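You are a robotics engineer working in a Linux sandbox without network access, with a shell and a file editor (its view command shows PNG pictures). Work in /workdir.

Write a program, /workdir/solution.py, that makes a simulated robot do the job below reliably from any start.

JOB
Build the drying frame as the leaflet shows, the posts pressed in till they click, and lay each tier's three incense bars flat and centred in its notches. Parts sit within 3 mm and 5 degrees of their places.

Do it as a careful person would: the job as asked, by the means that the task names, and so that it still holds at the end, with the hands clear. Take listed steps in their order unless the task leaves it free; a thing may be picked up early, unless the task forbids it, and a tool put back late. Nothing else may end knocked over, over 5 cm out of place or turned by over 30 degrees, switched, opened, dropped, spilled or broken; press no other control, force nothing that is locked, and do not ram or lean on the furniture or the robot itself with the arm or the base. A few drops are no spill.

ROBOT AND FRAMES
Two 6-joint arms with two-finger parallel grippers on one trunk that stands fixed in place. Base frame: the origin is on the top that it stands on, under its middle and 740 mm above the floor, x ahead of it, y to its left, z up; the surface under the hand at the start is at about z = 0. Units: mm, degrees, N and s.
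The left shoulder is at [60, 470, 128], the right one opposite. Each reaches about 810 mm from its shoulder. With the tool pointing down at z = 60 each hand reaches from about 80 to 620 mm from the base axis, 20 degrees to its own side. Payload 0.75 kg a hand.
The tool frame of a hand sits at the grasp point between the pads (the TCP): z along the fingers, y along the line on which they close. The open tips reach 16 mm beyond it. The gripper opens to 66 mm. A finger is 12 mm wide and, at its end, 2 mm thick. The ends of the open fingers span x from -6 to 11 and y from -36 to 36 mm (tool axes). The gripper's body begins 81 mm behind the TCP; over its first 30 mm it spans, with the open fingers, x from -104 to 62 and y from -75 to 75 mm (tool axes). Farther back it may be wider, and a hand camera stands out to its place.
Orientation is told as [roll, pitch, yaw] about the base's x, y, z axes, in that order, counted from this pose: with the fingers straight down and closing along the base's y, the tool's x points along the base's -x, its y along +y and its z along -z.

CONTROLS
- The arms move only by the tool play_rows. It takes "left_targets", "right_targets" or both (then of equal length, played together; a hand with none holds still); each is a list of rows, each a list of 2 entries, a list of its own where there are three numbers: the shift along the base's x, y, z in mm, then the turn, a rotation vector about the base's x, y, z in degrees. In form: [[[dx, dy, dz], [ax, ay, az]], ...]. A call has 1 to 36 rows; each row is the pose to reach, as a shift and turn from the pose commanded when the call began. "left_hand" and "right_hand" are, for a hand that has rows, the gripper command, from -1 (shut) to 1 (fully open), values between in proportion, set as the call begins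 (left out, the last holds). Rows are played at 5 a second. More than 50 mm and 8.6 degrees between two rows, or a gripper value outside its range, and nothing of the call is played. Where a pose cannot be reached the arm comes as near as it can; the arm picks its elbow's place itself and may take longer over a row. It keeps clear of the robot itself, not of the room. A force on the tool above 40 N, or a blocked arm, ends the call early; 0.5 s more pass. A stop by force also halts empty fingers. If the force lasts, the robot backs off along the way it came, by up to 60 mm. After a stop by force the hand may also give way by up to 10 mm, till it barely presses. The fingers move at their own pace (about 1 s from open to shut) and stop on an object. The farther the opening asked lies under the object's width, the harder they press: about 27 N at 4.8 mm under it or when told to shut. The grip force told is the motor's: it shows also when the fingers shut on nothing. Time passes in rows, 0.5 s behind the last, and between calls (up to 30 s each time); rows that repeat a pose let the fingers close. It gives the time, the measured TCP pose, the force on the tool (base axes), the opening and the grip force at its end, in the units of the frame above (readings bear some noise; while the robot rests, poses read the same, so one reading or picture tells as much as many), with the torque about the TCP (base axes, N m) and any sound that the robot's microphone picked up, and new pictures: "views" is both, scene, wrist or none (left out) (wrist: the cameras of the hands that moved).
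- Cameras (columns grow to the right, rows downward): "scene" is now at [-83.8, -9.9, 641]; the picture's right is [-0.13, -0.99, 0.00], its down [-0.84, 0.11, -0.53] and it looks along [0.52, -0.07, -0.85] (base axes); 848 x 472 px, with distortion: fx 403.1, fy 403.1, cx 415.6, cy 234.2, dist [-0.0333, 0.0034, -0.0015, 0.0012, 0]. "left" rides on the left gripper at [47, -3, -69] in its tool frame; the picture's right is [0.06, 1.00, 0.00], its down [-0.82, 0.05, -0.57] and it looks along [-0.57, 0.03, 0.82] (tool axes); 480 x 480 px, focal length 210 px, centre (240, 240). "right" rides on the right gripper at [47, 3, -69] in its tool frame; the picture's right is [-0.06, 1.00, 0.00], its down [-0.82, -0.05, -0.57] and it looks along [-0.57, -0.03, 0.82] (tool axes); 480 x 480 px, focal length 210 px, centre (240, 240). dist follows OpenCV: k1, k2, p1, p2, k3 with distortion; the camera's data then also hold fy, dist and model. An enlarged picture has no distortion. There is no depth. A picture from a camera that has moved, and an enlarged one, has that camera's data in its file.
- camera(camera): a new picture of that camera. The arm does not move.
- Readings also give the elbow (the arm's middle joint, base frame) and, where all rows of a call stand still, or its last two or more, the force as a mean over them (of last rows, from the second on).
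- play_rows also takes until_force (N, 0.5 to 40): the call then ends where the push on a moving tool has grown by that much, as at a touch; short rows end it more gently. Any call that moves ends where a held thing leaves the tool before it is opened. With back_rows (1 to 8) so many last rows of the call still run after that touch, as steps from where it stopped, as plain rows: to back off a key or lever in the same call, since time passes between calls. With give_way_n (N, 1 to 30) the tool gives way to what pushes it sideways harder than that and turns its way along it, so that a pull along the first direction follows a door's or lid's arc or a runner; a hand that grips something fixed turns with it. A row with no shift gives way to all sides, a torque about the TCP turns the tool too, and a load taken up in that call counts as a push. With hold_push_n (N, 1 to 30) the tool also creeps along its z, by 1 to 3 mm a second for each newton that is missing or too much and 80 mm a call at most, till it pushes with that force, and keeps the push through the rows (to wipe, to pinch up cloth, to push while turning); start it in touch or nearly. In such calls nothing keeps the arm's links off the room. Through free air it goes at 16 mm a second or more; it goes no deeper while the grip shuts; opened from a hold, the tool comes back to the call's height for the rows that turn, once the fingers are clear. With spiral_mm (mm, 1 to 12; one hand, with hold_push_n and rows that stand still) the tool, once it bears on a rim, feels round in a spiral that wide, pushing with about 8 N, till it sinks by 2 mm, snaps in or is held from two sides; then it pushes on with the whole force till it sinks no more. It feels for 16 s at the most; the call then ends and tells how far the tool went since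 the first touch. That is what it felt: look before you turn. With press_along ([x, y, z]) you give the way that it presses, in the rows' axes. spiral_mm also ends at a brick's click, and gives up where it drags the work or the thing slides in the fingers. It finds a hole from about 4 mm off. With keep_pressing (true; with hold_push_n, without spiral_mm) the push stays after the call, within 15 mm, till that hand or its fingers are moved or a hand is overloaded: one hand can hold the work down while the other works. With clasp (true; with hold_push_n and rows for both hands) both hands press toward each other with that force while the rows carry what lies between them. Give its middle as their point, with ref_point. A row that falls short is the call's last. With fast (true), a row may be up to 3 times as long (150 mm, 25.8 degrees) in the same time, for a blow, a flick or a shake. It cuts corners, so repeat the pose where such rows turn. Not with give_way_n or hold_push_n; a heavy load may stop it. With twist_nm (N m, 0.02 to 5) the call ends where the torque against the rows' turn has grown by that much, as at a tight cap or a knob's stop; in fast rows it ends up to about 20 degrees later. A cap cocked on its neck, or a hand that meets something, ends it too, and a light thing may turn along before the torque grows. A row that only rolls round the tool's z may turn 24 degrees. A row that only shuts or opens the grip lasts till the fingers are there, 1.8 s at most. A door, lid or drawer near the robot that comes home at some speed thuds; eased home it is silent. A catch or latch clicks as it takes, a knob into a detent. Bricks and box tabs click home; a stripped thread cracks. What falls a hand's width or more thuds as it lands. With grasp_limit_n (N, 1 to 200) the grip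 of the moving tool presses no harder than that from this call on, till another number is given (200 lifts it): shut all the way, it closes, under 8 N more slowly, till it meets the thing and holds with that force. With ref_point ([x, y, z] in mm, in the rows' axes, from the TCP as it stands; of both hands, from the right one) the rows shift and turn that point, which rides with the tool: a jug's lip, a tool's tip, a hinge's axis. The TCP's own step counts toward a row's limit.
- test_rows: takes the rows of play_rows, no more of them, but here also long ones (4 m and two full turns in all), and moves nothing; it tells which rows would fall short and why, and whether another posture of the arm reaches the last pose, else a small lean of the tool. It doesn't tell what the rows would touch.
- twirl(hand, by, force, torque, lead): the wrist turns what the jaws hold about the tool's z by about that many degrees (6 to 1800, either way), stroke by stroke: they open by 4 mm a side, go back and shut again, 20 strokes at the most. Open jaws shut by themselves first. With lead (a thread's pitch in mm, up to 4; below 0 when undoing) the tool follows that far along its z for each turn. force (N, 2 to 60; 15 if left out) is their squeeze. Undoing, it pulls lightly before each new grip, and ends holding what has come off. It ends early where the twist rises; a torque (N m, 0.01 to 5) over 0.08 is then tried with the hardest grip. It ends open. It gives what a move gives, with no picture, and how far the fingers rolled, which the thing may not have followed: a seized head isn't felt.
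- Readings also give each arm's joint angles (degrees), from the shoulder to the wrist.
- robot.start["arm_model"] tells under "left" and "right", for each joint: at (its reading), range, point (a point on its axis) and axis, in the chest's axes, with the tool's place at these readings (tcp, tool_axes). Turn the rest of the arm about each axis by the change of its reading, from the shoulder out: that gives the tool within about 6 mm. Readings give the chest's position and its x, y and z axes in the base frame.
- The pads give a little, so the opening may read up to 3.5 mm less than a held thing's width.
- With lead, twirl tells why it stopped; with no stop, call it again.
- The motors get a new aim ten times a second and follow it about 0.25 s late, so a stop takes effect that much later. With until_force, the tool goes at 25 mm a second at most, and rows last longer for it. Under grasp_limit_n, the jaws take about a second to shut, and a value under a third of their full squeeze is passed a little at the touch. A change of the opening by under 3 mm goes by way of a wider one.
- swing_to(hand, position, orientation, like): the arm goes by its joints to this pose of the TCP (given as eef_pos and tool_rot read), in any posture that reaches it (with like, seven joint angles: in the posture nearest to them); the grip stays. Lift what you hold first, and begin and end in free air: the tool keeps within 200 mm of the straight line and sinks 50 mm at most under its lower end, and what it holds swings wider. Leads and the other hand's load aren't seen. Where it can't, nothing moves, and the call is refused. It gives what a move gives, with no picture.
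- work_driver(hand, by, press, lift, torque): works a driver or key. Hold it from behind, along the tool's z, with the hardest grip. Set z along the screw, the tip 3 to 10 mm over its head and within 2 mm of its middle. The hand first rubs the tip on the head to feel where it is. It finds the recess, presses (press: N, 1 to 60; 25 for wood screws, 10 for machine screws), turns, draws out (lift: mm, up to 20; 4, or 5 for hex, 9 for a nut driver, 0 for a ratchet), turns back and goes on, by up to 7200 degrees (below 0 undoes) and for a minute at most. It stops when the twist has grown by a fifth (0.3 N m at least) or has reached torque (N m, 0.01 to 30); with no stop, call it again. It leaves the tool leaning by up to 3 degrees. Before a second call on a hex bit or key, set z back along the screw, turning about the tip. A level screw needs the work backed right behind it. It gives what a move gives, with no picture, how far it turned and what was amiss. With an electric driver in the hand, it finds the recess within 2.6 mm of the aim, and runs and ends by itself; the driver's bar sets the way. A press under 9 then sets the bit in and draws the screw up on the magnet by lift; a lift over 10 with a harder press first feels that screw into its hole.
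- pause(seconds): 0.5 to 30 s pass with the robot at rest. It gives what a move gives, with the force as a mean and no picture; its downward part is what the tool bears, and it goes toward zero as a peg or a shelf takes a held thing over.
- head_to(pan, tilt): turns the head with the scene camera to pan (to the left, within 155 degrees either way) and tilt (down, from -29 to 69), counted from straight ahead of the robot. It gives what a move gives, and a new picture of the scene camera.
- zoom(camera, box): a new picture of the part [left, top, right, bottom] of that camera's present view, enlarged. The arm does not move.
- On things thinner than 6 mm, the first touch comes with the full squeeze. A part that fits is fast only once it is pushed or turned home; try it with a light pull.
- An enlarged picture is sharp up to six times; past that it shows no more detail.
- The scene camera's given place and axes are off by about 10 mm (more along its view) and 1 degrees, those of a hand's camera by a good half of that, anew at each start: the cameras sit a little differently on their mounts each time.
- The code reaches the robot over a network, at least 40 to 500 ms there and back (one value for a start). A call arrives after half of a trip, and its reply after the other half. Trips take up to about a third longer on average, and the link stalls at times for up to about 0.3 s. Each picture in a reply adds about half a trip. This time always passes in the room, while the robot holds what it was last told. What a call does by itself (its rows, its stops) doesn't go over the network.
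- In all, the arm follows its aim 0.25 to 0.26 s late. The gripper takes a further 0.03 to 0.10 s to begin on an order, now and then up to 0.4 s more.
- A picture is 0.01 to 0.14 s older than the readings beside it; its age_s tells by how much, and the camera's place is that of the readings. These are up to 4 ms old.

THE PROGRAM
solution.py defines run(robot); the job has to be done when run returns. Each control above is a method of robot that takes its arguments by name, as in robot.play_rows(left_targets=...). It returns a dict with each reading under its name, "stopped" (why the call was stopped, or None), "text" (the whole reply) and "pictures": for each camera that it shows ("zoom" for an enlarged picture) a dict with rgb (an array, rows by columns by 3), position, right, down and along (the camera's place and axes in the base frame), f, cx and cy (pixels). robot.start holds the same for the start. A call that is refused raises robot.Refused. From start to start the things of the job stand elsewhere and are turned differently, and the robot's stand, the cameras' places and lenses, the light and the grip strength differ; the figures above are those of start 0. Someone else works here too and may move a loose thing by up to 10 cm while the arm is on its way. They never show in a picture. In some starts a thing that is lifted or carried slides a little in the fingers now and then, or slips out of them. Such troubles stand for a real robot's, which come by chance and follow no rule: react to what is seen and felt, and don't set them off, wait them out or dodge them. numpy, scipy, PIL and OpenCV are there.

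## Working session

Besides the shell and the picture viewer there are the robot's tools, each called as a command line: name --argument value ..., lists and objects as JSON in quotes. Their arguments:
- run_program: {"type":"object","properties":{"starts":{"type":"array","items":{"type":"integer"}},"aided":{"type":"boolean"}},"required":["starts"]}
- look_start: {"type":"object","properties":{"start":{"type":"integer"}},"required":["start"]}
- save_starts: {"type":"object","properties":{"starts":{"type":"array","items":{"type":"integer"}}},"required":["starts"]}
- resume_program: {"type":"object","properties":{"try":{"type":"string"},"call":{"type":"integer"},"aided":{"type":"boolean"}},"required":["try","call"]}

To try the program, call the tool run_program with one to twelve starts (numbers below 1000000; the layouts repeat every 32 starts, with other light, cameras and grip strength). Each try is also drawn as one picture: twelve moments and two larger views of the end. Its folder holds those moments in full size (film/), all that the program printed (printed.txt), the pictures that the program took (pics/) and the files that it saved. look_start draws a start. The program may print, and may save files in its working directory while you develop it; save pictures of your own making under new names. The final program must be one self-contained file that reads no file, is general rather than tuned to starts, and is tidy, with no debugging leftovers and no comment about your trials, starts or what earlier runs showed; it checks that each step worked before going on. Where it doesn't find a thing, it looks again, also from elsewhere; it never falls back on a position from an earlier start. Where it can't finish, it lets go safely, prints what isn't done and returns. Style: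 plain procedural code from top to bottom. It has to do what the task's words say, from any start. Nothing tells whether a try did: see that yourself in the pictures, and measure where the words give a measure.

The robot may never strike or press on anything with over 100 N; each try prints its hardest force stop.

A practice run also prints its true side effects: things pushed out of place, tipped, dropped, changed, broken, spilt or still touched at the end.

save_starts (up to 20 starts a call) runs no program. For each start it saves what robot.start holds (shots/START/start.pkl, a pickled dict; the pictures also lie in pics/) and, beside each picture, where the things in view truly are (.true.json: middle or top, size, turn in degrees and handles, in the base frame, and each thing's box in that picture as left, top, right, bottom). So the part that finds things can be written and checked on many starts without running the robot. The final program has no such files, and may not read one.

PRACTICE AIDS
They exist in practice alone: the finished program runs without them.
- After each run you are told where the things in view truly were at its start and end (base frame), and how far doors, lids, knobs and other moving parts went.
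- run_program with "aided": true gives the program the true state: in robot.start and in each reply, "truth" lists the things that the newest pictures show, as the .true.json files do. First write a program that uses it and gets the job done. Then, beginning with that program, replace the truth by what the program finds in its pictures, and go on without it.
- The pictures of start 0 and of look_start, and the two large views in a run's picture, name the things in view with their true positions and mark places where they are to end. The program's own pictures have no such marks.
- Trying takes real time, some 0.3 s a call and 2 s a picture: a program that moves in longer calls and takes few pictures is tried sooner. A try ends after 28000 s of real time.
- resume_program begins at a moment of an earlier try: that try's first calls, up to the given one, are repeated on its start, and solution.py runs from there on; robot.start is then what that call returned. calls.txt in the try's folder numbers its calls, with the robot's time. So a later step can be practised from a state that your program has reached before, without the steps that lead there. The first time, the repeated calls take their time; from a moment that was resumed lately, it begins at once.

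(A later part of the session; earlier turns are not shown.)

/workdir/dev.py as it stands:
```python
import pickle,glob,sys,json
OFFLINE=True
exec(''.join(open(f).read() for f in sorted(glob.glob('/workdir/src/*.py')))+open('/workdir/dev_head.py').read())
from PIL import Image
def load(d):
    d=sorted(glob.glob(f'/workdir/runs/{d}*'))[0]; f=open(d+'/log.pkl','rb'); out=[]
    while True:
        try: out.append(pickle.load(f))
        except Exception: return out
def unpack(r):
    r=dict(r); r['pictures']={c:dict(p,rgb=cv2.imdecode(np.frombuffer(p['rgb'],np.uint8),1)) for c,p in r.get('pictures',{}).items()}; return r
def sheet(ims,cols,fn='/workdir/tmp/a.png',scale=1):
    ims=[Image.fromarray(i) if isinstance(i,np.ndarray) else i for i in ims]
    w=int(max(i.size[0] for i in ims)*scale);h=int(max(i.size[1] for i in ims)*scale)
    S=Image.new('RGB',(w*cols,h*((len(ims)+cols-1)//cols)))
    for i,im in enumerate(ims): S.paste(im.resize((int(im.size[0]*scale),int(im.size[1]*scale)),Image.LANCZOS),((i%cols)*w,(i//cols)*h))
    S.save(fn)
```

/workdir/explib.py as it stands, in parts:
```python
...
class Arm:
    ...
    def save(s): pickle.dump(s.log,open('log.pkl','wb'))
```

run_program --starts '[0,1,2,3,4,5]'

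```text
start 0: the program ran to its end; ended at 1386 s after 575 calls; force stops 0; side effects: none; picture: runs/017_start0/film.png
truly, at the start (base frame, mm): drying frame base middle [423.0, -32.0, 12.0], turned -84.0 degrees; notched rail middle [643.0, 349.0, 14.0], turned 27.0 degrees; notched rail middle [448.0, -185.0, 14.0], turned 9.0 degrees; fresh pine bar middle [224.0, 165.0, 6.0], turned -75.0 degrees; fresh pine bar middle [154.0, 282.0, 6.0], turned -93.0 degrees; fresh pine bar middle [289.0, 158.0, 6.0], turned -100.0 degrees; notched rail middle [401.0, 122.0, 14.0], turned -10.0 degrees; notched rail middle [391.0, -238.0, 14.0], turned 1.0 degrees; fresh rose bar middle [158.0, -51.0, 6.0], turned -79.0 degrees; fresh rose bar middle [81.0, -190.0, 6.0], turned -23.0 degrees; fresh rose bar middle [242.0, -60.0, 6.0], turned -75.0 degrees; notched rail middle [467.0, 212.0, 14.0], turned -1.0 degrees; notched rail middle [409.0, -308.0, 14.0], turned 0.0 degrees; fresh sandalwood bar middle [550.0, -397.0, 6.0], turned 5.0 degrees; fresh sandalwood bar middle [255.0, -287.0, 6.0], turned -89.0 degrees; fresh sandalwood bar middle [287.0, -245.0, 6.0], turned -90.0 degrees
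truly, at the end (base frame, mm): drying frame base middle [423.0, -32.0, 12.0], turned -85.0 degrees; notched rail middle [418.0, 28.0, 94.0], turned 5.0 degrees; notched rail middle [429.0, -91.0, 66.0], turned -175.0 degrees; fresh pine bar middle [424.0, -31.0, 45.0], turned 96.0 degrees; fresh pine bar middle [390.0, -35.0, 45.0], turned 96.0 degrees; fresh pine bar middle [458.0, -29.0, 45.0], turned 95.0 degrees; notched rail middle [418.0, 28.0, 66.0], turned -175.0 degrees; notched rail middle [429.0, -91.0, 94.0], turned -175.0 degrees; fresh rose bar middle [390.0, -34.0, 73.0], turned 95.0 degrees; fresh rose bar middle [424.0, -31.0, 73.0], turned 96.0 degrees; fresh rose bar middle [458.0, -28.0, 73.0], turned -85.0 degrees; notched rail middle [418.0, 28.0, 38.0], turned 6.0 degrees; notched rail middle [429.0, -91.0, 38.0], turned -175.0 degrees; fresh sandalwood bar middle [391.0, -35.0, 101.0], turned -85.0 degrees; fresh sandalwood bar middle [458.0, -26.0, 101.0], turned 95.0 degrees; fresh sandalwood bar middle [422.0, -33.0, 101.0], turned 95.0 degrees
The frame is built and filled.

start 1: the program ran to its end; ended at 1365 s after 592 calls; force stops 0; side effects: none; picture: runs/017_start1/film.png
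truly, at the start (base frame, mm): drying frame base middle [421.0, -43.0, 12.0], turned -80.0 degrees; notched rail middle [429.0, 104.0, 14.0], turned -4.0 degrees; notched rail middle [379.0, -194.0, 14.0], turned -2.0 degrees; fresh pine bar middle [134.0, 109.0, 6.0], turned 110.0 degrees; fresh pine bar middle [249.0, 214.0, 6.0], turned 93.0 degrees; fresh pine bar middle [299.0, 217.0, 6.0], turned -97.0 degrees; notched rail middle [423.0, 150.0, 14.0], turned -2.0 degrees; notched rail middle [433.0, -236.0, 14.0], turned -1.0 degrees; fresh rose bar middle [215.0, -20.0, 6.0], turned -92.0 degrees; fresh rose bar middle [93.0, -154.0, 6.0], turned 46.0 degrees; fresh rose bar middle [264.0, 29.0, 6.0], turned -99.0 degrees; notched rail middle [412.0, 200.0, 14.0], turned -3.0 degrees; notched rail middle [403.0, -290.0, 14.0], turned -6.0 degrees; fresh sandalwood bar middle [197.0, -288.0, 6.0], turned -81.0 degrees; fresh sandalwood bar middle [260.0, -339.0, 6.0], turned -91.0 degrees; fresh sandalwood bar middle [514.0, -400.0, 6.0], turned -145.0 degrees
truly, at the end (base frame, mm): drying frame base middle [422.0, -44.0, 12.0], turned -80.0 degrees; notched rail middle [433.0, -102.0, 94.0], turned 10.0 degrees; notched rail middle [433.0, -103.0, 66.0], turned 10.0 degrees; fresh pine bar middle [422.0, -43.0, 45.0], turned 100.0 degrees; fresh pine bar middle [388.0, -49.0, 45.0], turned -81.0 degrees; fresh pine bar middle [455.0, -37.0, 45.0], turned -80.0 degrees; notched rail middle [412.0, 15.0, 94.0], turned -170.0 degrees; notched rail middle [412.0, 15.0, 66.0], turned -170.0 degrees; fresh rose bar middle [390.0, -50.0, 73.0], turned 100.0 degrees; fresh rose bar middle [424.0, -42.0, 73.0], turned 100.0 degrees; fresh rose bar middle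 [457.0, -39.0, 73.0], turned -80.0 degrees; notched rail middle [411.0, 15.0, 38.0], turned -170.0 degrees; notched rail middle [432.0, -102.0, 38.0], turned -170.0 degrees; fresh sandalwood bar middle [457.0, -37.0, 101.0], turned -80.0 degrees; fresh sandalwood bar middle [390.0, -49.0, 101.0], turned -80.0 degrees; fresh sandalwood bar middle [423.0, -44.0, 101.0], turned -81.0 degrees
The frame is built and filled.

start 2: the program ran to its end; ended at 1508 s after 593 calls; force stops 0; side effects: none; picture: runs/017_start2/film.png
truly, at the start (base frame, mm): drying frame base middle [408.0, -14.0, 12.0], turned -91.0 degrees; notched rail middle [596.0, 319.0, 14.0], turned -115.0 degrees; notched rail middle [420.0, -195.0, 14.0], turned 140.0 degrees; fresh pine bar middle [181.0, 264.0, 6.0], turned 93.0 degrees; fresh pine bar middle [241.0, 150.0, 6.0], turned -86.0 degrees; fresh pine bar middle [295.0, 146.0, 6.0], turned -91.0 degrees; notched rail middle [395.0, 149.0, 14.0], turned 6.0 degrees; notched rail middle [456.0, -379.0, 14.0], turned 166.0 degrees; fresh rose bar middle [172.0, 28.0, 6.0], turned -100.0 degrees; fresh rose bar middle [223.0, -60.0, 6.0], turned -91.0 degrees; fresh rose bar middle [270.0, -58.0, 6.0], turned -80.0 degrees; notched rail middle [451.0, 228.0, 14.0], turned 0.0 degrees; notched rail middle [462.0, -304.0, 14.0], turned 2.0 degrees; fresh sandalwood bar middle [21.0, -150.0, 6.0], turned 156.0 degrees; fresh sandalwood bar middle [157.0, -210.0, 6.0], turned -82.0 degrees; fresh sandalwood bar middle [318.0, -271.0, 6.0], turned -98.0 degrees
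truly, at the end (base frame, mm): drying frame base middle [408.0, -14.0, 12.0], turned -91.0 degrees; notched rail middle [410.0, 46.0, 38.0], turned -1.0 degrees; notched rail middle [407.0, -73.0, 94.0], turned -1.0 degrees; fresh pine bar middle [409.0, -13.0, 45.0], turned -91.0 degrees; fresh pine bar middle [375.0, -13.0, 45.0], turned -92.0 degrees; fresh pine bar middle [443.0, -13.0, 45.0], turned -91.0 degrees; notched rail middle [410.0, 46.0, 66.0], turned 179.0 degrees; notched rail middle [407.0, -74.0, 38.0], turned -1.0 degrees; fresh rose bar middle [409.0, -15.0, 73.0], turned -91.0 degrees; fresh rose bar middle [375.0, -13.0, 73.0], turned -91.0 degrees; fresh rose bar middle [444.0, -14.0, 73.0], turned 89.0 degrees; notched rail middle [410.0, 46.0, 94.0], turned 179.0 degrees; notched rail middle [407.0, -74.0, 66.0], turned -1.0 degrees; fresh sandalwood bar middle [410.0, -13.0, 101.0], turned -92.0 degrees; fresh sandalwood bar middle [375.0, -13.0, 101.0], turned 88.0 degrees; fresh sandalwood bar middle [443.0, -16.0, 101.0], turned -92.0 degrees
The frame is built and filled.

start 3: the program ran to its end; ended at 1421 s after 585 calls; force stops 0; side effects: none; picture: runs/017_start3/film.png
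truly, at the start (base frame, mm): drying frame base middle [421.0, -38.0, 12.0], turned -98.0 degrees; notched rail middle [387.0, 107.0, 14.0], turned -1.0 degrees; notched rail middle [378.0, -189.0, 14.0], turned -7.0 degrees; fresh pine bar middle [101.0, 216.0, 6.0], turned -59.0 degrees; fresh pine bar middle [401.0, 209.0, 6.0], turned 176.0 degrees; fresh pine bar middle [239.0, 178.0, 6.0], turned -57.0 degrees; notched rail middle [411.0, 148.0, 14.0], turned 0.0 degrees; notched rail middle [410.0, -242.0, 14.0], turned 0.0 degrees; fresh rose bar middle [189.0, 5.0, 6.0], turned -100.0 degrees; fresh rose bar middle [239.0, -56.0, 6.0], turned -90.0 degrees; fresh rose bar middle [299.0, -20.0, 6.0], turned -90.0 degrees; notched rail middle [519.0, 364.0, 14.0], turned 3.0 degrees; notched rail middle [457.0, -284.0, 14.0], turned -2.0 degrees; fresh sandalwood bar middle [187.0, -339.0, 6.0], turned 129.0 degrees; fresh sandalwood bar middle [128.0, -134.0, 6.0], turned 161.0 degrees; fresh sandalwood bar middle [393.0, -377.0, 6.0], turned 158.0 degrees
truly, at the end (base frame, mm): drying frame base middle [420.0, -38.0, 12.0], turned -98.0 degrees; notched rail middle [430.0, 21.0, 94.0], turned 172.0 degrees; notched rail middle [412.0, -97.0, 38.0], turned 172.0 degrees; fresh pine bar middle [455.0, -42.0, 45.0], turned -98.0 degrees; fresh pine bar middle [387.0, -33.0, 45.0], turned -98.0 degrees; fresh pine bar middle [421.0, -38.0, 45.0], turned 82.0 degrees; notched rail middle [412.0, -98.0, 94.0], turned -8.0 degrees; notched rail middle [412.0, -97.0, 66.0], turned -8.0 degrees; fresh rose bar middle [421.0, -37.0, 73.0], turned 82.0 degrees; fresh rose bar middle [387.0, -32.0, 73.0], turned 81.0 degrees; fresh rose bar middle [454.0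, -42.0, 73.0], turned -99.0 degrees; notched rail middle [429.0, 21.0, 38.0], turned -8.0 degrees; notched rail middle [430.0, 22.0, 66.0], turned -8.0 degrees; fresh sandalwood bar middle [421.0, -39.0, 101.0], turned 82.0 degrees; fresh sandalwood bar middle [454.0, -45.0, 101.0], turned -98.0 degrees; fresh sandalwood bar middle [387.0, -33.0, 101.0], turned -99.0 degrees
Mishap: the rail is not where it was
The frame is built and filled.

start 4: the program ran to its end; ended at 290 s after 107 calls; force stops 0; side effects: none; picture: runs/017_start4/film.png
truly, at the start (base frame, mm): drying frame base middle [416.0, -33.0, 12.0], turned -87.0 degrees; notched rail middle [419.0, 108.0, 14.0], turned 0.0 degrees; notched rail middle [381.0, -186.0, 14.0], turned -2.0 degrees; fresh pine bar middle [65.0, 154.0, 6.0], turned -58.0 degrees; fresh pine bar middle [223.0, 164.0, 6.0], turned -73.0 degrees; fresh pine bar middle [289.0, 149.0, 6.0], turned -91.0 degrees; notched rail middle [410.0, 152.0, 14.0], turned 0.0 degrees; notched rail middle [110.0, -178.0, 14.0], turned 66.0 degrees; fresh rose bar middle [155.0, 7.0, 6.0], turned -83.0 degrees; fresh rose bar middle [245.0, -54.0, 6.0], turned -91.0 degrees; fresh rose bar middle [276.0, -32.0, 6.0], turned -90.0 degrees; notched rail middle [416.0, 208.0, 14.0], turned 178.0 degrees; notched rail middle [414.0, -274.0, 14.0], turned -172.0 degrees; fresh sandalwood bar middle [193.0, -267.0, 6.0], turned -102.0 degrees; fresh sandalwood bar middle [294.0, -352.0, 6.0], turned -82.0 degrees; fresh sandalwood bar middle [473.0, -387.0, 6.0], turned -177.0 degrees
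truly, at the end (base frame, mm): drying frame base middle [416.0, -33.0, 12.0], turned -87.0 degrees; notched rail middle [419.0, 108.0, 14.0], turned 0.0 degrees; notched rail middle [381.0, -186.0, 14.0], turned -2.0 degrees; fresh pine bar middle [65.0, 154.0, 6.0], turned -58.0 degrees; fresh pine bar middle [223.0, 164.0, 6.0], turned -73.0 degrees; fresh pine bar middle [289.0, 149.0, 6.0], turned -91.0 degrees; notched rail middle [410.0, 152.0, 14.0], turned 0.0 degrees; notched rail middle [110.0, -178.0, 14.0], turned 66.0 degrees; fresh rose bar middle [155.0, 7.0, 6.0], turned -83.0 degrees; fresh rose bar middle [245.0, -54.0, 6.0], turned -91.0 degrees; fresh rose bar middle [276.0, -32.0, 6.0], turned -90.0 degrees; notched rail middle [417.0, 208.0, 14.0], turned 178.0 degrees; notched rail middle [414.0, -274.0, 14.0], turned -172.0 degrees; fresh sandalwood bar middle [193.0, -267.0, 6.0], turned -102.0 degrees; fresh sandalwood bar middle [294.0, -352.0, 6.0], turned -82.0 degrees; fresh sandalwood bar middle [473.0, -387.0, 6.0], turned -177.0 degrees
Mishap: the post has slipped out
Mishap: the left arm fell short
Mishap: the left arm fell short
Mishap: the left arm fell short
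Mishap: the left arm fell short
Mishap: the left arm fell short
Mishap: the left arm fell short
Mishap: the left arm fell short
Mishap: the left arm fell short
Not done: the posts, the rails of tier 1, the green bars, the rails of tier 2, the red bars, the rails of tier 3, the yellow bars
Mishap: the left arm fell short
Mishap: the left arm fell short
Mishap: the left arm fell short
Mishap: the left arm fell short
Mishap: the left arm fell short

start 5: the program ran to its end; ended at 1450 s after 612 calls; force stops 0; side effects: none; picture: runs/017_start5/film.png
truly, at the start (base frame, mm): drying frame base middle [420.0, -52.0, 12.0], turned -86.0 degrees; notched rail middle [428.0, 86.0, 14.0], turned -5.0 degrees; notched rail middle [379.0, -191.0, 14.0], turned 1.0 degrees; fresh pine bar middle [243.0, 41.0, 6.0], turned -89.0 degrees; fresh pine bar middle [181.0, 220.0, 6.0], turned -89.0 degrees; fresh pine bar middle [287.0, 155.0, 6.0], turned -90.0 degrees; notched rail middle [389.0, 143.0, 14.0], turned 1.0 degrees; notched rail middle [503.0, -264.0, 14.0], turned -23.0 degrees; fresh rose bar middle [173.0, 2.0, 6.0], turned -70.0 degrees; fresh rose bar middle [65.0, 194.0, 6.0], turned -104.0 degrees; fresh rose bar middle [295.0, -36.0, 6.0], turned -89.0 degrees; notched rail middle [396.0, 358.0, 14.0], turned -176.0 degrees; notched rail middle [295.0, -409.0, 14.0], turned 155.0 degrees; fresh sandalwood bar middle [186.0, -234.0, 6.0], turned -88.0 degrees; fresh sandalwood bar middle [243.0, -240.0, 6.0], turned -79.0 degrees; fresh sandalwood bar middle [77.0, -133.0, 6.0], turned 92.0 degrees
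truly, at the end (base frame, mm): drying frame base middle [419.0, -51.0, 12.0], turned -86.0 degrees; notched rail middle [423.0, -111.0, 94.0], turned -176.0 degrees; notched rail middle [424.0, -111.0, 66.0], turned -176.0 degrees; fresh pine bar middle [419.0, -51.0, 45.0], turned 94.0 degrees; fresh pine bar middle [385.0, -53.0, 45.0], turned -86.0 degrees; fresh pine bar middle [454.0, -48.0, 45.0], turned 94.0 degrees; notched rail middle [415.0, 8.0, 66.0], turned -176.0 degrees; notched rail middle [416.0, 9.0, 38.0], turned 4.0 degrees; fresh rose bar middle [420.0, -51.0, 73.0], turned 94.0 degrees; fresh rose bar middle [386.0, -53.0, 73.0], turned -86.0 degrees; fresh rose bar middle [454.0, -47.0, 73.0], turned -86.0 degrees; notched rail middle [416.0, 9.0, 94.0], turned 4.0 degrees; notched rail middle [423.0, -111.0, 38.0], turned -176.0 degrees; fresh sandalwood bar middle [453.0, -48.0, 101.0], turned 94.0 degrees; fresh sandalwood bar middle [385.0, -54.0, 101.0], turned 94.0 degrees; fresh sandalwood bar middle [419.0, -52.0, 101.0], turned 94.0 degrees
Mishap: the fingers do not get down to the rail
Mishap: the fingers do not get down to the rail
The frame is built and filled.
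```

```bash
cd /workdir; tail -qn1 runs/017_start*/dbg.txt; grep -v settle runs/017_start4/dbg.txt | sed -n '/plan post/,$p' | cut -c1-200 | head -40; echo; grep -B6 -A12 MISHAP runs/017_start3/dbg.txt | cut -c1-220;  echo; grep -B7 -A2 MISHAP runs/017_start5/dbg.txt | cut -c1-220
```

```text
[575 1385.8] real 1623.66 cpu 190.28
[592 1365.0] real 1700.03 cpu 195.81
[593 1507.4] real 1733.77 cpu 207.50
[585 1420.4] real 1743.06 cpu 208.60
[107 289.9] real 346.54 cpu 50.25
[612 1449.7] real 1780.78 cpu 208.72
[54 149.5] plan post left 2.13 [453.07 318.61  62.87] [ 46.01   0.   -10.96] [-0.71  0.    0.71] 36.00 True [ 63. -60.  52.]
[57 173.5] look post [-0.03 -0.57 -0.06 -0.47  0.23  0.  ] [0.97] [78.] 0.97 0.88
[59 178.8] down [ 0.   -0.3   0.32]
[61 181.3] shut 10.50 25.10 [ 1.06 -0.39 -0.08 -0.06 -0.17 -0.03]
[65 190.2] frame [ 0.19  0.08  0.    0.    0.   -0.01] [0.97]
[65 190.2] load [ 0.67  0.19 -0.4  -0.02 -0.41  0.15] [0.76 1.  ] 125 | [ 1.91  0.17 -0.71 -0.05 -0.15  0.14] [0.81 1.  ] 127 | [ 1.94  0.16 -0.71 -0.05 -0.16  0.14] [0.82 1.  ] 128 |
[65 190.2] aim frame [-2.31  0.4  -0.65  0.06 -0.02  0.11] [0.97 0.76] [193.  33.] held [ 0.55  0.2  -0.32 -0.03 -0.39  0.09] [0.83 1.  ] [84. 61.]
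[69 196.5] frame [-0.06  0.03  0.    0.    0.    0.  ] [0.97]
[69 196.5] load [ 0.98 -0.07 -0.4  -0.02  0.19 -0.01] [0.8 1. ] 128 | [ 1.38 -0.09 -0.51 -0.04  0.24 -0.05] [0.87 1.  ] 137 | [ 1.36 -0.08 -0.51 -0.04  0.24 -0.05] [0.86 1.  ] 136 |
[69 196.5] aim frame [-1.44  0.45 -0.39  0.   -0.04  0.16] [0.97 0.49] [193.  51.] held [ 0.64 -0.05 -0.28 -0.04  0.12 -0.05] [0.83 1.  ] [84. 65.]
[73 205.9] entered [ 1.13  0.08 -1.56] [0.1, 0.3, -0.6]
[74 207.7] seated [ 0.75 -0.1   2.34] [1.2, -0.6, 1.3] False
[75 207.7] SOUND snap
[75 209.6] press 3 [ 0.24  0.65  0.15 -0.13 -0.17  0.18] [0.2, -0.8, 5.1] True
[81 222.2] frame [-0.04  0.16  0.    0.    0.    0.02] [0.97]
[81 222.2] placed post [ 0.15 -0.09  0.13 -0.   -0.05  0.  ] [0.95] [77.] 0.95 0.92
[81 222.2] plan post left 0.80 [407.47 310.87  62.89] [48.64  0.   -9.03] [-0.87  0.    0.5 ] 36.00 True [-63. -60.  52.]
[84 239.1] look post [-0.68 -0.4  -0.02  0.04 -0.06 -0.  ] [1.] [28.] 1.00 0.88
[86 244.3] down [ 0.17  0.66 -0.83]
[88 246.8] shut 10.80 25.30 [-0.26  1.22 -0.71  0.04 -0.05  0.19]
[90 249.4] STOPPED stopped in row 10 (left hand): the held thing left the tool; the commanded pose is now the measured one
[90 252.1] MISHAP the post has slipped out
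[94 263.8] MISHAP the left arm fell short
[95 265.9] MISHAP the left arm fell short
[96 268.0] MISHAP the left arm fell short
[97 270.1] MISHAP the left arm fell short
[98 272.2] MISHAP the left arm fell short
[99 274.4] MISHAP the left arm fell short
[100 276.4] MISHAP the left arm fell short
[101 278.3] MISHAP the left arm fell short
[102 280.4] MISHAP the left arm fell short
[103 282.4] MISHAP the left arm fell short
[104 284.3] MISHAP the left arm fell short
[105 286.2] MISHAP the left arm fell short
[106 288.1] MISHAP the left arm fell short
[107 289.9] real 346.54 cpu 50.25

[173 443.4] entered [ 0.4  -0.91  0.46] [-0.9, -1.6, -1.4]
[174 447.0] seated [0.86 0.54 1.55] [0.2, -1.3, 0.7] False
[179 456.0] frame [0.09 0.08 0.   0.   0.   0.  ] [0.94]
[179 456.0] placed rail [ 0.01  0.55  0.9  -0.09 -0.11 -0.06] [1.] [147.] 1.00 0.38
[179 456.0] plan rail left 3.09 [526.87 362.42  14.  ] [23.49  0.   16.49] [-0.26  0.   -0.97] 46.00 True [ 0. 60. 26.]
[182 464.3] look rail [-3.16 10.51  0.07  0.02  0.01 -0.18] [0.37] [138.] 0.05 1.00
[182 464.3] MISHAP the rail is not where it was
[184 468.8] find frame 1 [0.01 0.07 0.   0.   0.   0.  ] [0.96]
[184 468.8] place rail [609.11 377.07  13.5 ] 2.89 [0.93] 0.93 1.00
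[184 468.8] [('holder', [491.0, 278.0], -1), ('rail', [417.0, 146.0], 0), ('rail', [393.0, 105.0], -1), ('rail', [464.0, -287.0], -2), ('rail', [416.0, -245.0], 0), ('green', [108.0, 214.0], 121), ('green', [246.0, 176.0
[185 468.8] frame [-0.01 -0.07  0.    0.    0.   -0.  ] [0.93]
[185 468.8] placed rail [-0.01  0.55  0.92 -0.09 -0.12 -0.06] [1.] [147.] 1.00 0.38
[185 468.8] plan rail left 4.39 [608.55 376.77  14.  ] [24.83  0.   16.31] [-0.38  0.   -0.92] 46.00 True [ 0. 60. 26.]
[188 484.1] look rail [-1.39 -0.36  3.32  0.   -0.07 -0.03] [0.92] [153.] 0.92 1.00
[188 484.1] settle [ 2.43  1.18 24.63 -0.09 -0.22  0.04]
[189 486.7] settle [-0.64  0.04 -0.22 -0.05 -0.1   0.22]
[190 489.1] down [-0.03 -0.55  0.58]
[192 491.6] shut 21.20 32.90 [-0.36 -0.24  0.57 -0.08  0.06  0.06]
[196 500.2] frame [-0.11  0.02  0.    0.    0.    0.01] [0.95]

[451 1071.6] frame [-0.06  0.04  0.    0.    0.   -0.  ] [0.87]
[451 1071.6] placed rail [-0.04 -0.53  1.05  0.12  0.15 -0.11] [0.94] [160.] 0.94 0.75
[451 1071.6] plan rail left 13.60 [431.58  80.29  14.  ] [-13.5   0.   16. ] [ 0.  0. -1.] 36.00 False [185.   0.  14.]
[455 1084.1] look rail [-2.18  0.08  0.82 -0.03 -0.1  -0.26] [0.91] [147.] 0.84 1.00
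[455 1084.1] settle [ 2.72 -1.56 25.95 -0.29 -0.02  0.26]
[456 1086.8] settle [ 0.01  0.33  0.67  0.11  0.12 -0.18]
[457 1089.2] down [ 1.41 -2.47  3.78]
[457 1089.2] MISHAP the fingers do not get down to the rail
[460 1096.7] find frame 1 [ 0.26 -0.17  0.    0.    0.   -0.02] [0.91]
[460 1096.7] [('holder', [384.0, 285.0], 3), ('rail', [429.0, 80.0], -6), ('yellow', [241.0, -241.0], 102), ('yellow', [76.0, -134.0], 91), ('yellow', [184.0, -235.0], 92)]
[461 1096.7] frame [-0.27  0.19  0.    0.    0.    0.02] [0.89]
[461 1096.7] placed rail [-0.02 -0.29  0.9   0.15  0.2  -0.07] [0.95] [160.] 0.95 0.75
[461 1096.7] plan rail left 13.99 [429.4   80.38  14.82] [-13.5   0.   16. ] [ 0.  0. -1.] 36.00 False [185.   0.  14.]
[465 1111.2] look rail [-0.65  0.24 -0.12  0.01 -0.09 -0.04] [0.95] [147.] 0.95 0.96
[465 1111.2] settle [ 2.06  0.31 25.34 -0.01  0.07  0.06]
[466 1114.2] settle [ 0.48  0.02  0.39 -0.05  0.05 -0.06]
[467 1116.6] down [ 2.04 -2.72  3.61]
[467 1116.6] MISHAP the fingers do not get down to the rail
[470 1124.0] find frame 1 [ 0.3  -0.28  0.    0.    0.   -0.06] [0.91]
[470 1124.0] [('holder', [384.0, 285.0], 3), ('rail', [429.0, 81.0], -6), ('yellow', [241.0, -241.0], 102), ('yellow', [76.0, -134.0], 91), ('yellow', [184.0, -235.0], 92)]
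```

View /workdir/runs/017_start4/film.png

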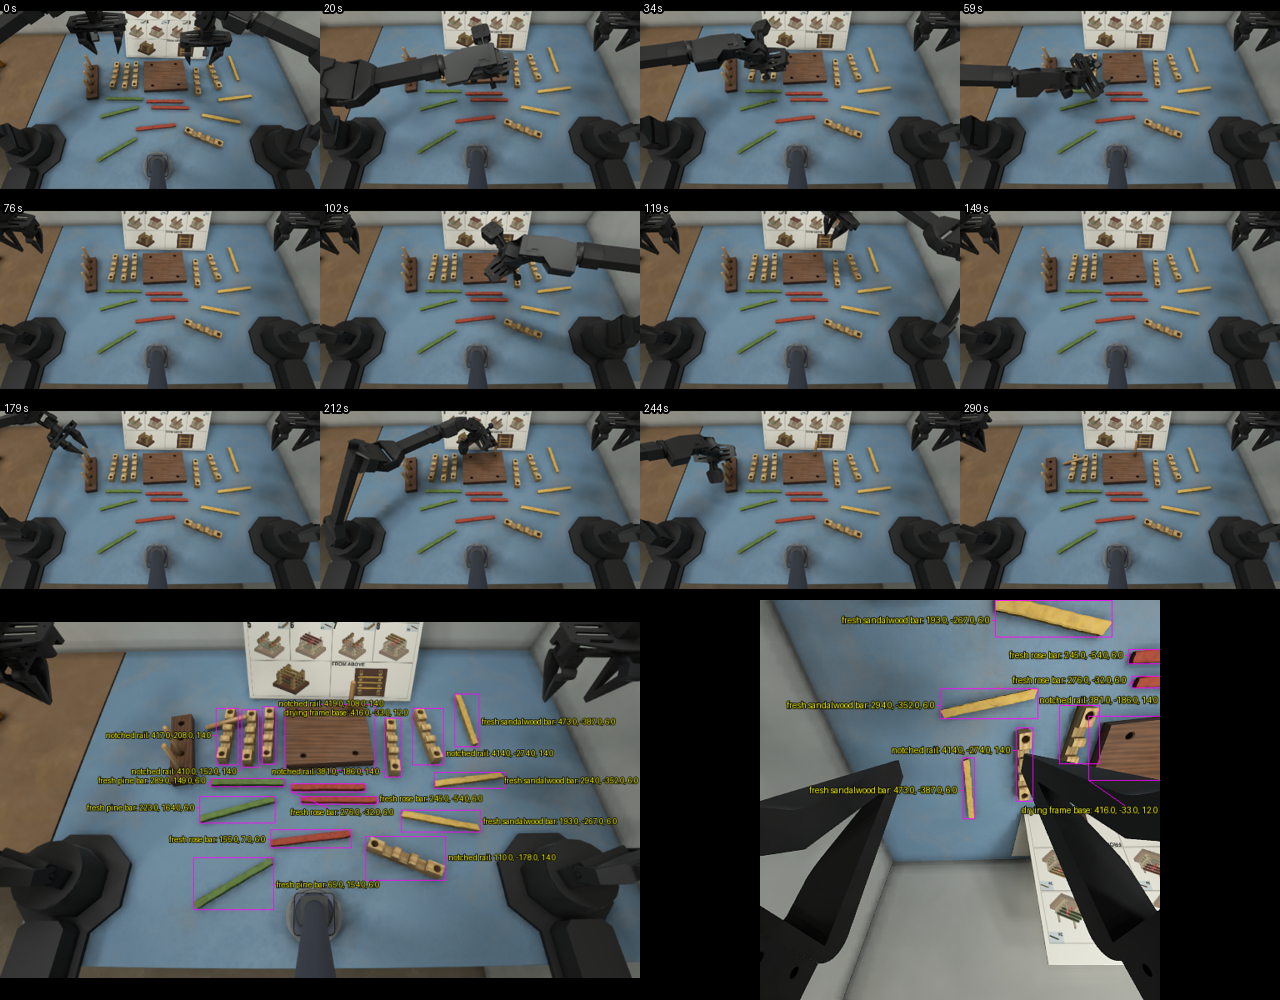

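```bash
cd /workdir; ls runs/017_start4/film runs/017_start4/pics | tr '\n' ' ' | cut -c1-600; python3 - <<'EOF'
exec(open('dev.py').read())
L=load('017_start4')
for i in range(88,98):
    n,k,r=L[i]; T=k.get('left_targets'); print(i,n,len(T) if T else 0,np.round(np.ravel(T[-1]),1) if T else '',k.get('left_hand'),r['time_s'],r['left_eef_pos'],r['left_tool_rot'],r['left_width'],r['left_joint angles'],r.get('heard'))
print(L[95][2]['text'][:600])
im=Image.open(sorted(glob.glob('runs/017_start4/film/11*'))[0]); print(im.size); im.crop((180,80,420,230)).resize((1200,750),Image.LANCZOS).save('tmp/a.png')
EOF
```

```text
runs/017_start4/film: 00_0s.png 01_20s.png 02_34s.png 03_59s.png 04_76s.png 05_102s.png 06_119s.png 07_149s.png 08_179s.png 09_212s.png 10_244s.png 11_290s.png  runs/017_start4/pics: 000_left.json 000_left.png 000_right.json 000_right.png 000_scene.json 000_scene.png 004_scene.json 004_scene.png 005_zoom.json 005_zoom.png 009_left.json 009_left.png 013_left.json 013_left.png 017_left.json 017_left.png 021_left.json 021_left.png 025_left.json 025_left.png 029_left.json 029_left.png 033_left.json 033_left.png 040_right.json 040_right.png 044_right.json 044_right.png 048_right.json 048_right.png 
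88 play_rows 3 [0. 0. 0. 0. 0. 0.] None 246.8 [394.5, 318.9, 107.2] [-3.3, 29.6, -173.0] 10.8 [36.2, -4.5, 0.0, 124.8, -33.0, 44.3, -115.2] None
89 play_rows 10 [-0.7  1.3 27.2  0.   0.   0.2] None 249.4 [395.4, 317.7, 135.5] [-3.0, 29.8, -172.9] 10.7 [36.3, -7.0, 0.0, 121.6, -30.2, 49.0, -119.1] None
90 play_rows 21 [ -41.8 -404.6   13.5   -0.6    0.3  -52. ] None 252.1 [428.1, 105.8, 164.7] [-3.7, 28.1, 161.1] 0.1 [51.5, 17.5, 0.0, 83.1, -21.2, 58.8, -138.7] None
91 play_rows 1 [0. 0. 0. 0. 0. 0.] -1.0 252.9 [428.2, 106.6, 164.6] [-3.8, 28.1, 161.1] 0.1 [51.5, 17.5, 0.0, 83.3, -21.2, 58.8, -138.7] None
92 play_rows 5 [0. 0. 0. 0. 0. 0.] None 254.6 [428.1, 106.8, 164.7] [-3.8, 28.1, 161.1] 0.1 [51.5, 17.4, 0.0, 83.3, -21.2, 58.8, -138.7] None
93 play_rows 36 [-145.4  300.8  112.1   39.3   -0.8 -158.8] None 262.5 [284.7, 407.1, 290.5] [1.6, 3.5, -0.8] 0.1 [16.2, -20.1, 0.0, 98.7, -0.6, 105.3, 15.1] None
94 play_rows 3 [ 2.3 -1.7  0.7 -0.  -0.2 -0.6] None 263.8 [284.7, 407.1, 290.5] [1.8, 3.4, -0.6] 0.1 [16.3, -20.1, 0.0, 98.7, -0.8, 105.3, 15.4] None
95 play_rows 7 [-0.5 -0.4 -0.1 -0.2 -0.2 -0.2] None 265.9 [283.6, 405.4, 290.7] [1.5, 2.9, -1.1] 0.1 [16.7, -20.6, 0.0, 98.9, -0.7, 104.9, 15.4] None
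96 play_rows 7 [-0.3  0.1 -0.1 -0.1 -0.2 -0.1] None 268.0 [284.3, 406.8, 290.6] [1.4, 2.8, -0.8] 0.1 [16.2, -20.7, 0.0, 99.1, -0.6, 104.7, 15.2] None
97 play_rows 7 [-0.3 -0.2 -0.2 -0.1 -0.2 -0.1] None 270.1 [282.4, 406.2, 289.3] [1.4, 2.9, -1.1] 0.1 [16.6, -20.9, 0.0, 99.5, -0.6, 104.6, 15.2] None
time_s: 265.9
left_eef_pos: [283.6, 405.4, 290.7]
left_tool_rot: [1.5, 2.9, -1.1]
left_force: [0.1, -0.9, 0.0]
left_wrist_torque: [0.03, 0.01, 0.02]
left_width: 0.1
left_finger_force: 19.4
left_joint angles: [16.7, -20.6, 0.0, 98.9, -0.7, 104.9, 15.4]
left_elbow: [14.1, 481.6, 428.8]
right_eef_pos: [292.0, -392.3, 275.6]
right_tool_rot: [2.1, -1.1, 2.7]
right_force: [0.4, 1.4, 0.1]
right_wrist_torque: [-0.01, -0.02, -0.03]
right_width: 65.9
right_finger_force: 0.0
right_joint angles: [17.0, -22.1, 0.0, 103.2, 1.8, 97.3, 14.6]
right_elbow: [3.3, -487.3, 429.6]
left joints allow a turn about the
(640, 400)
```

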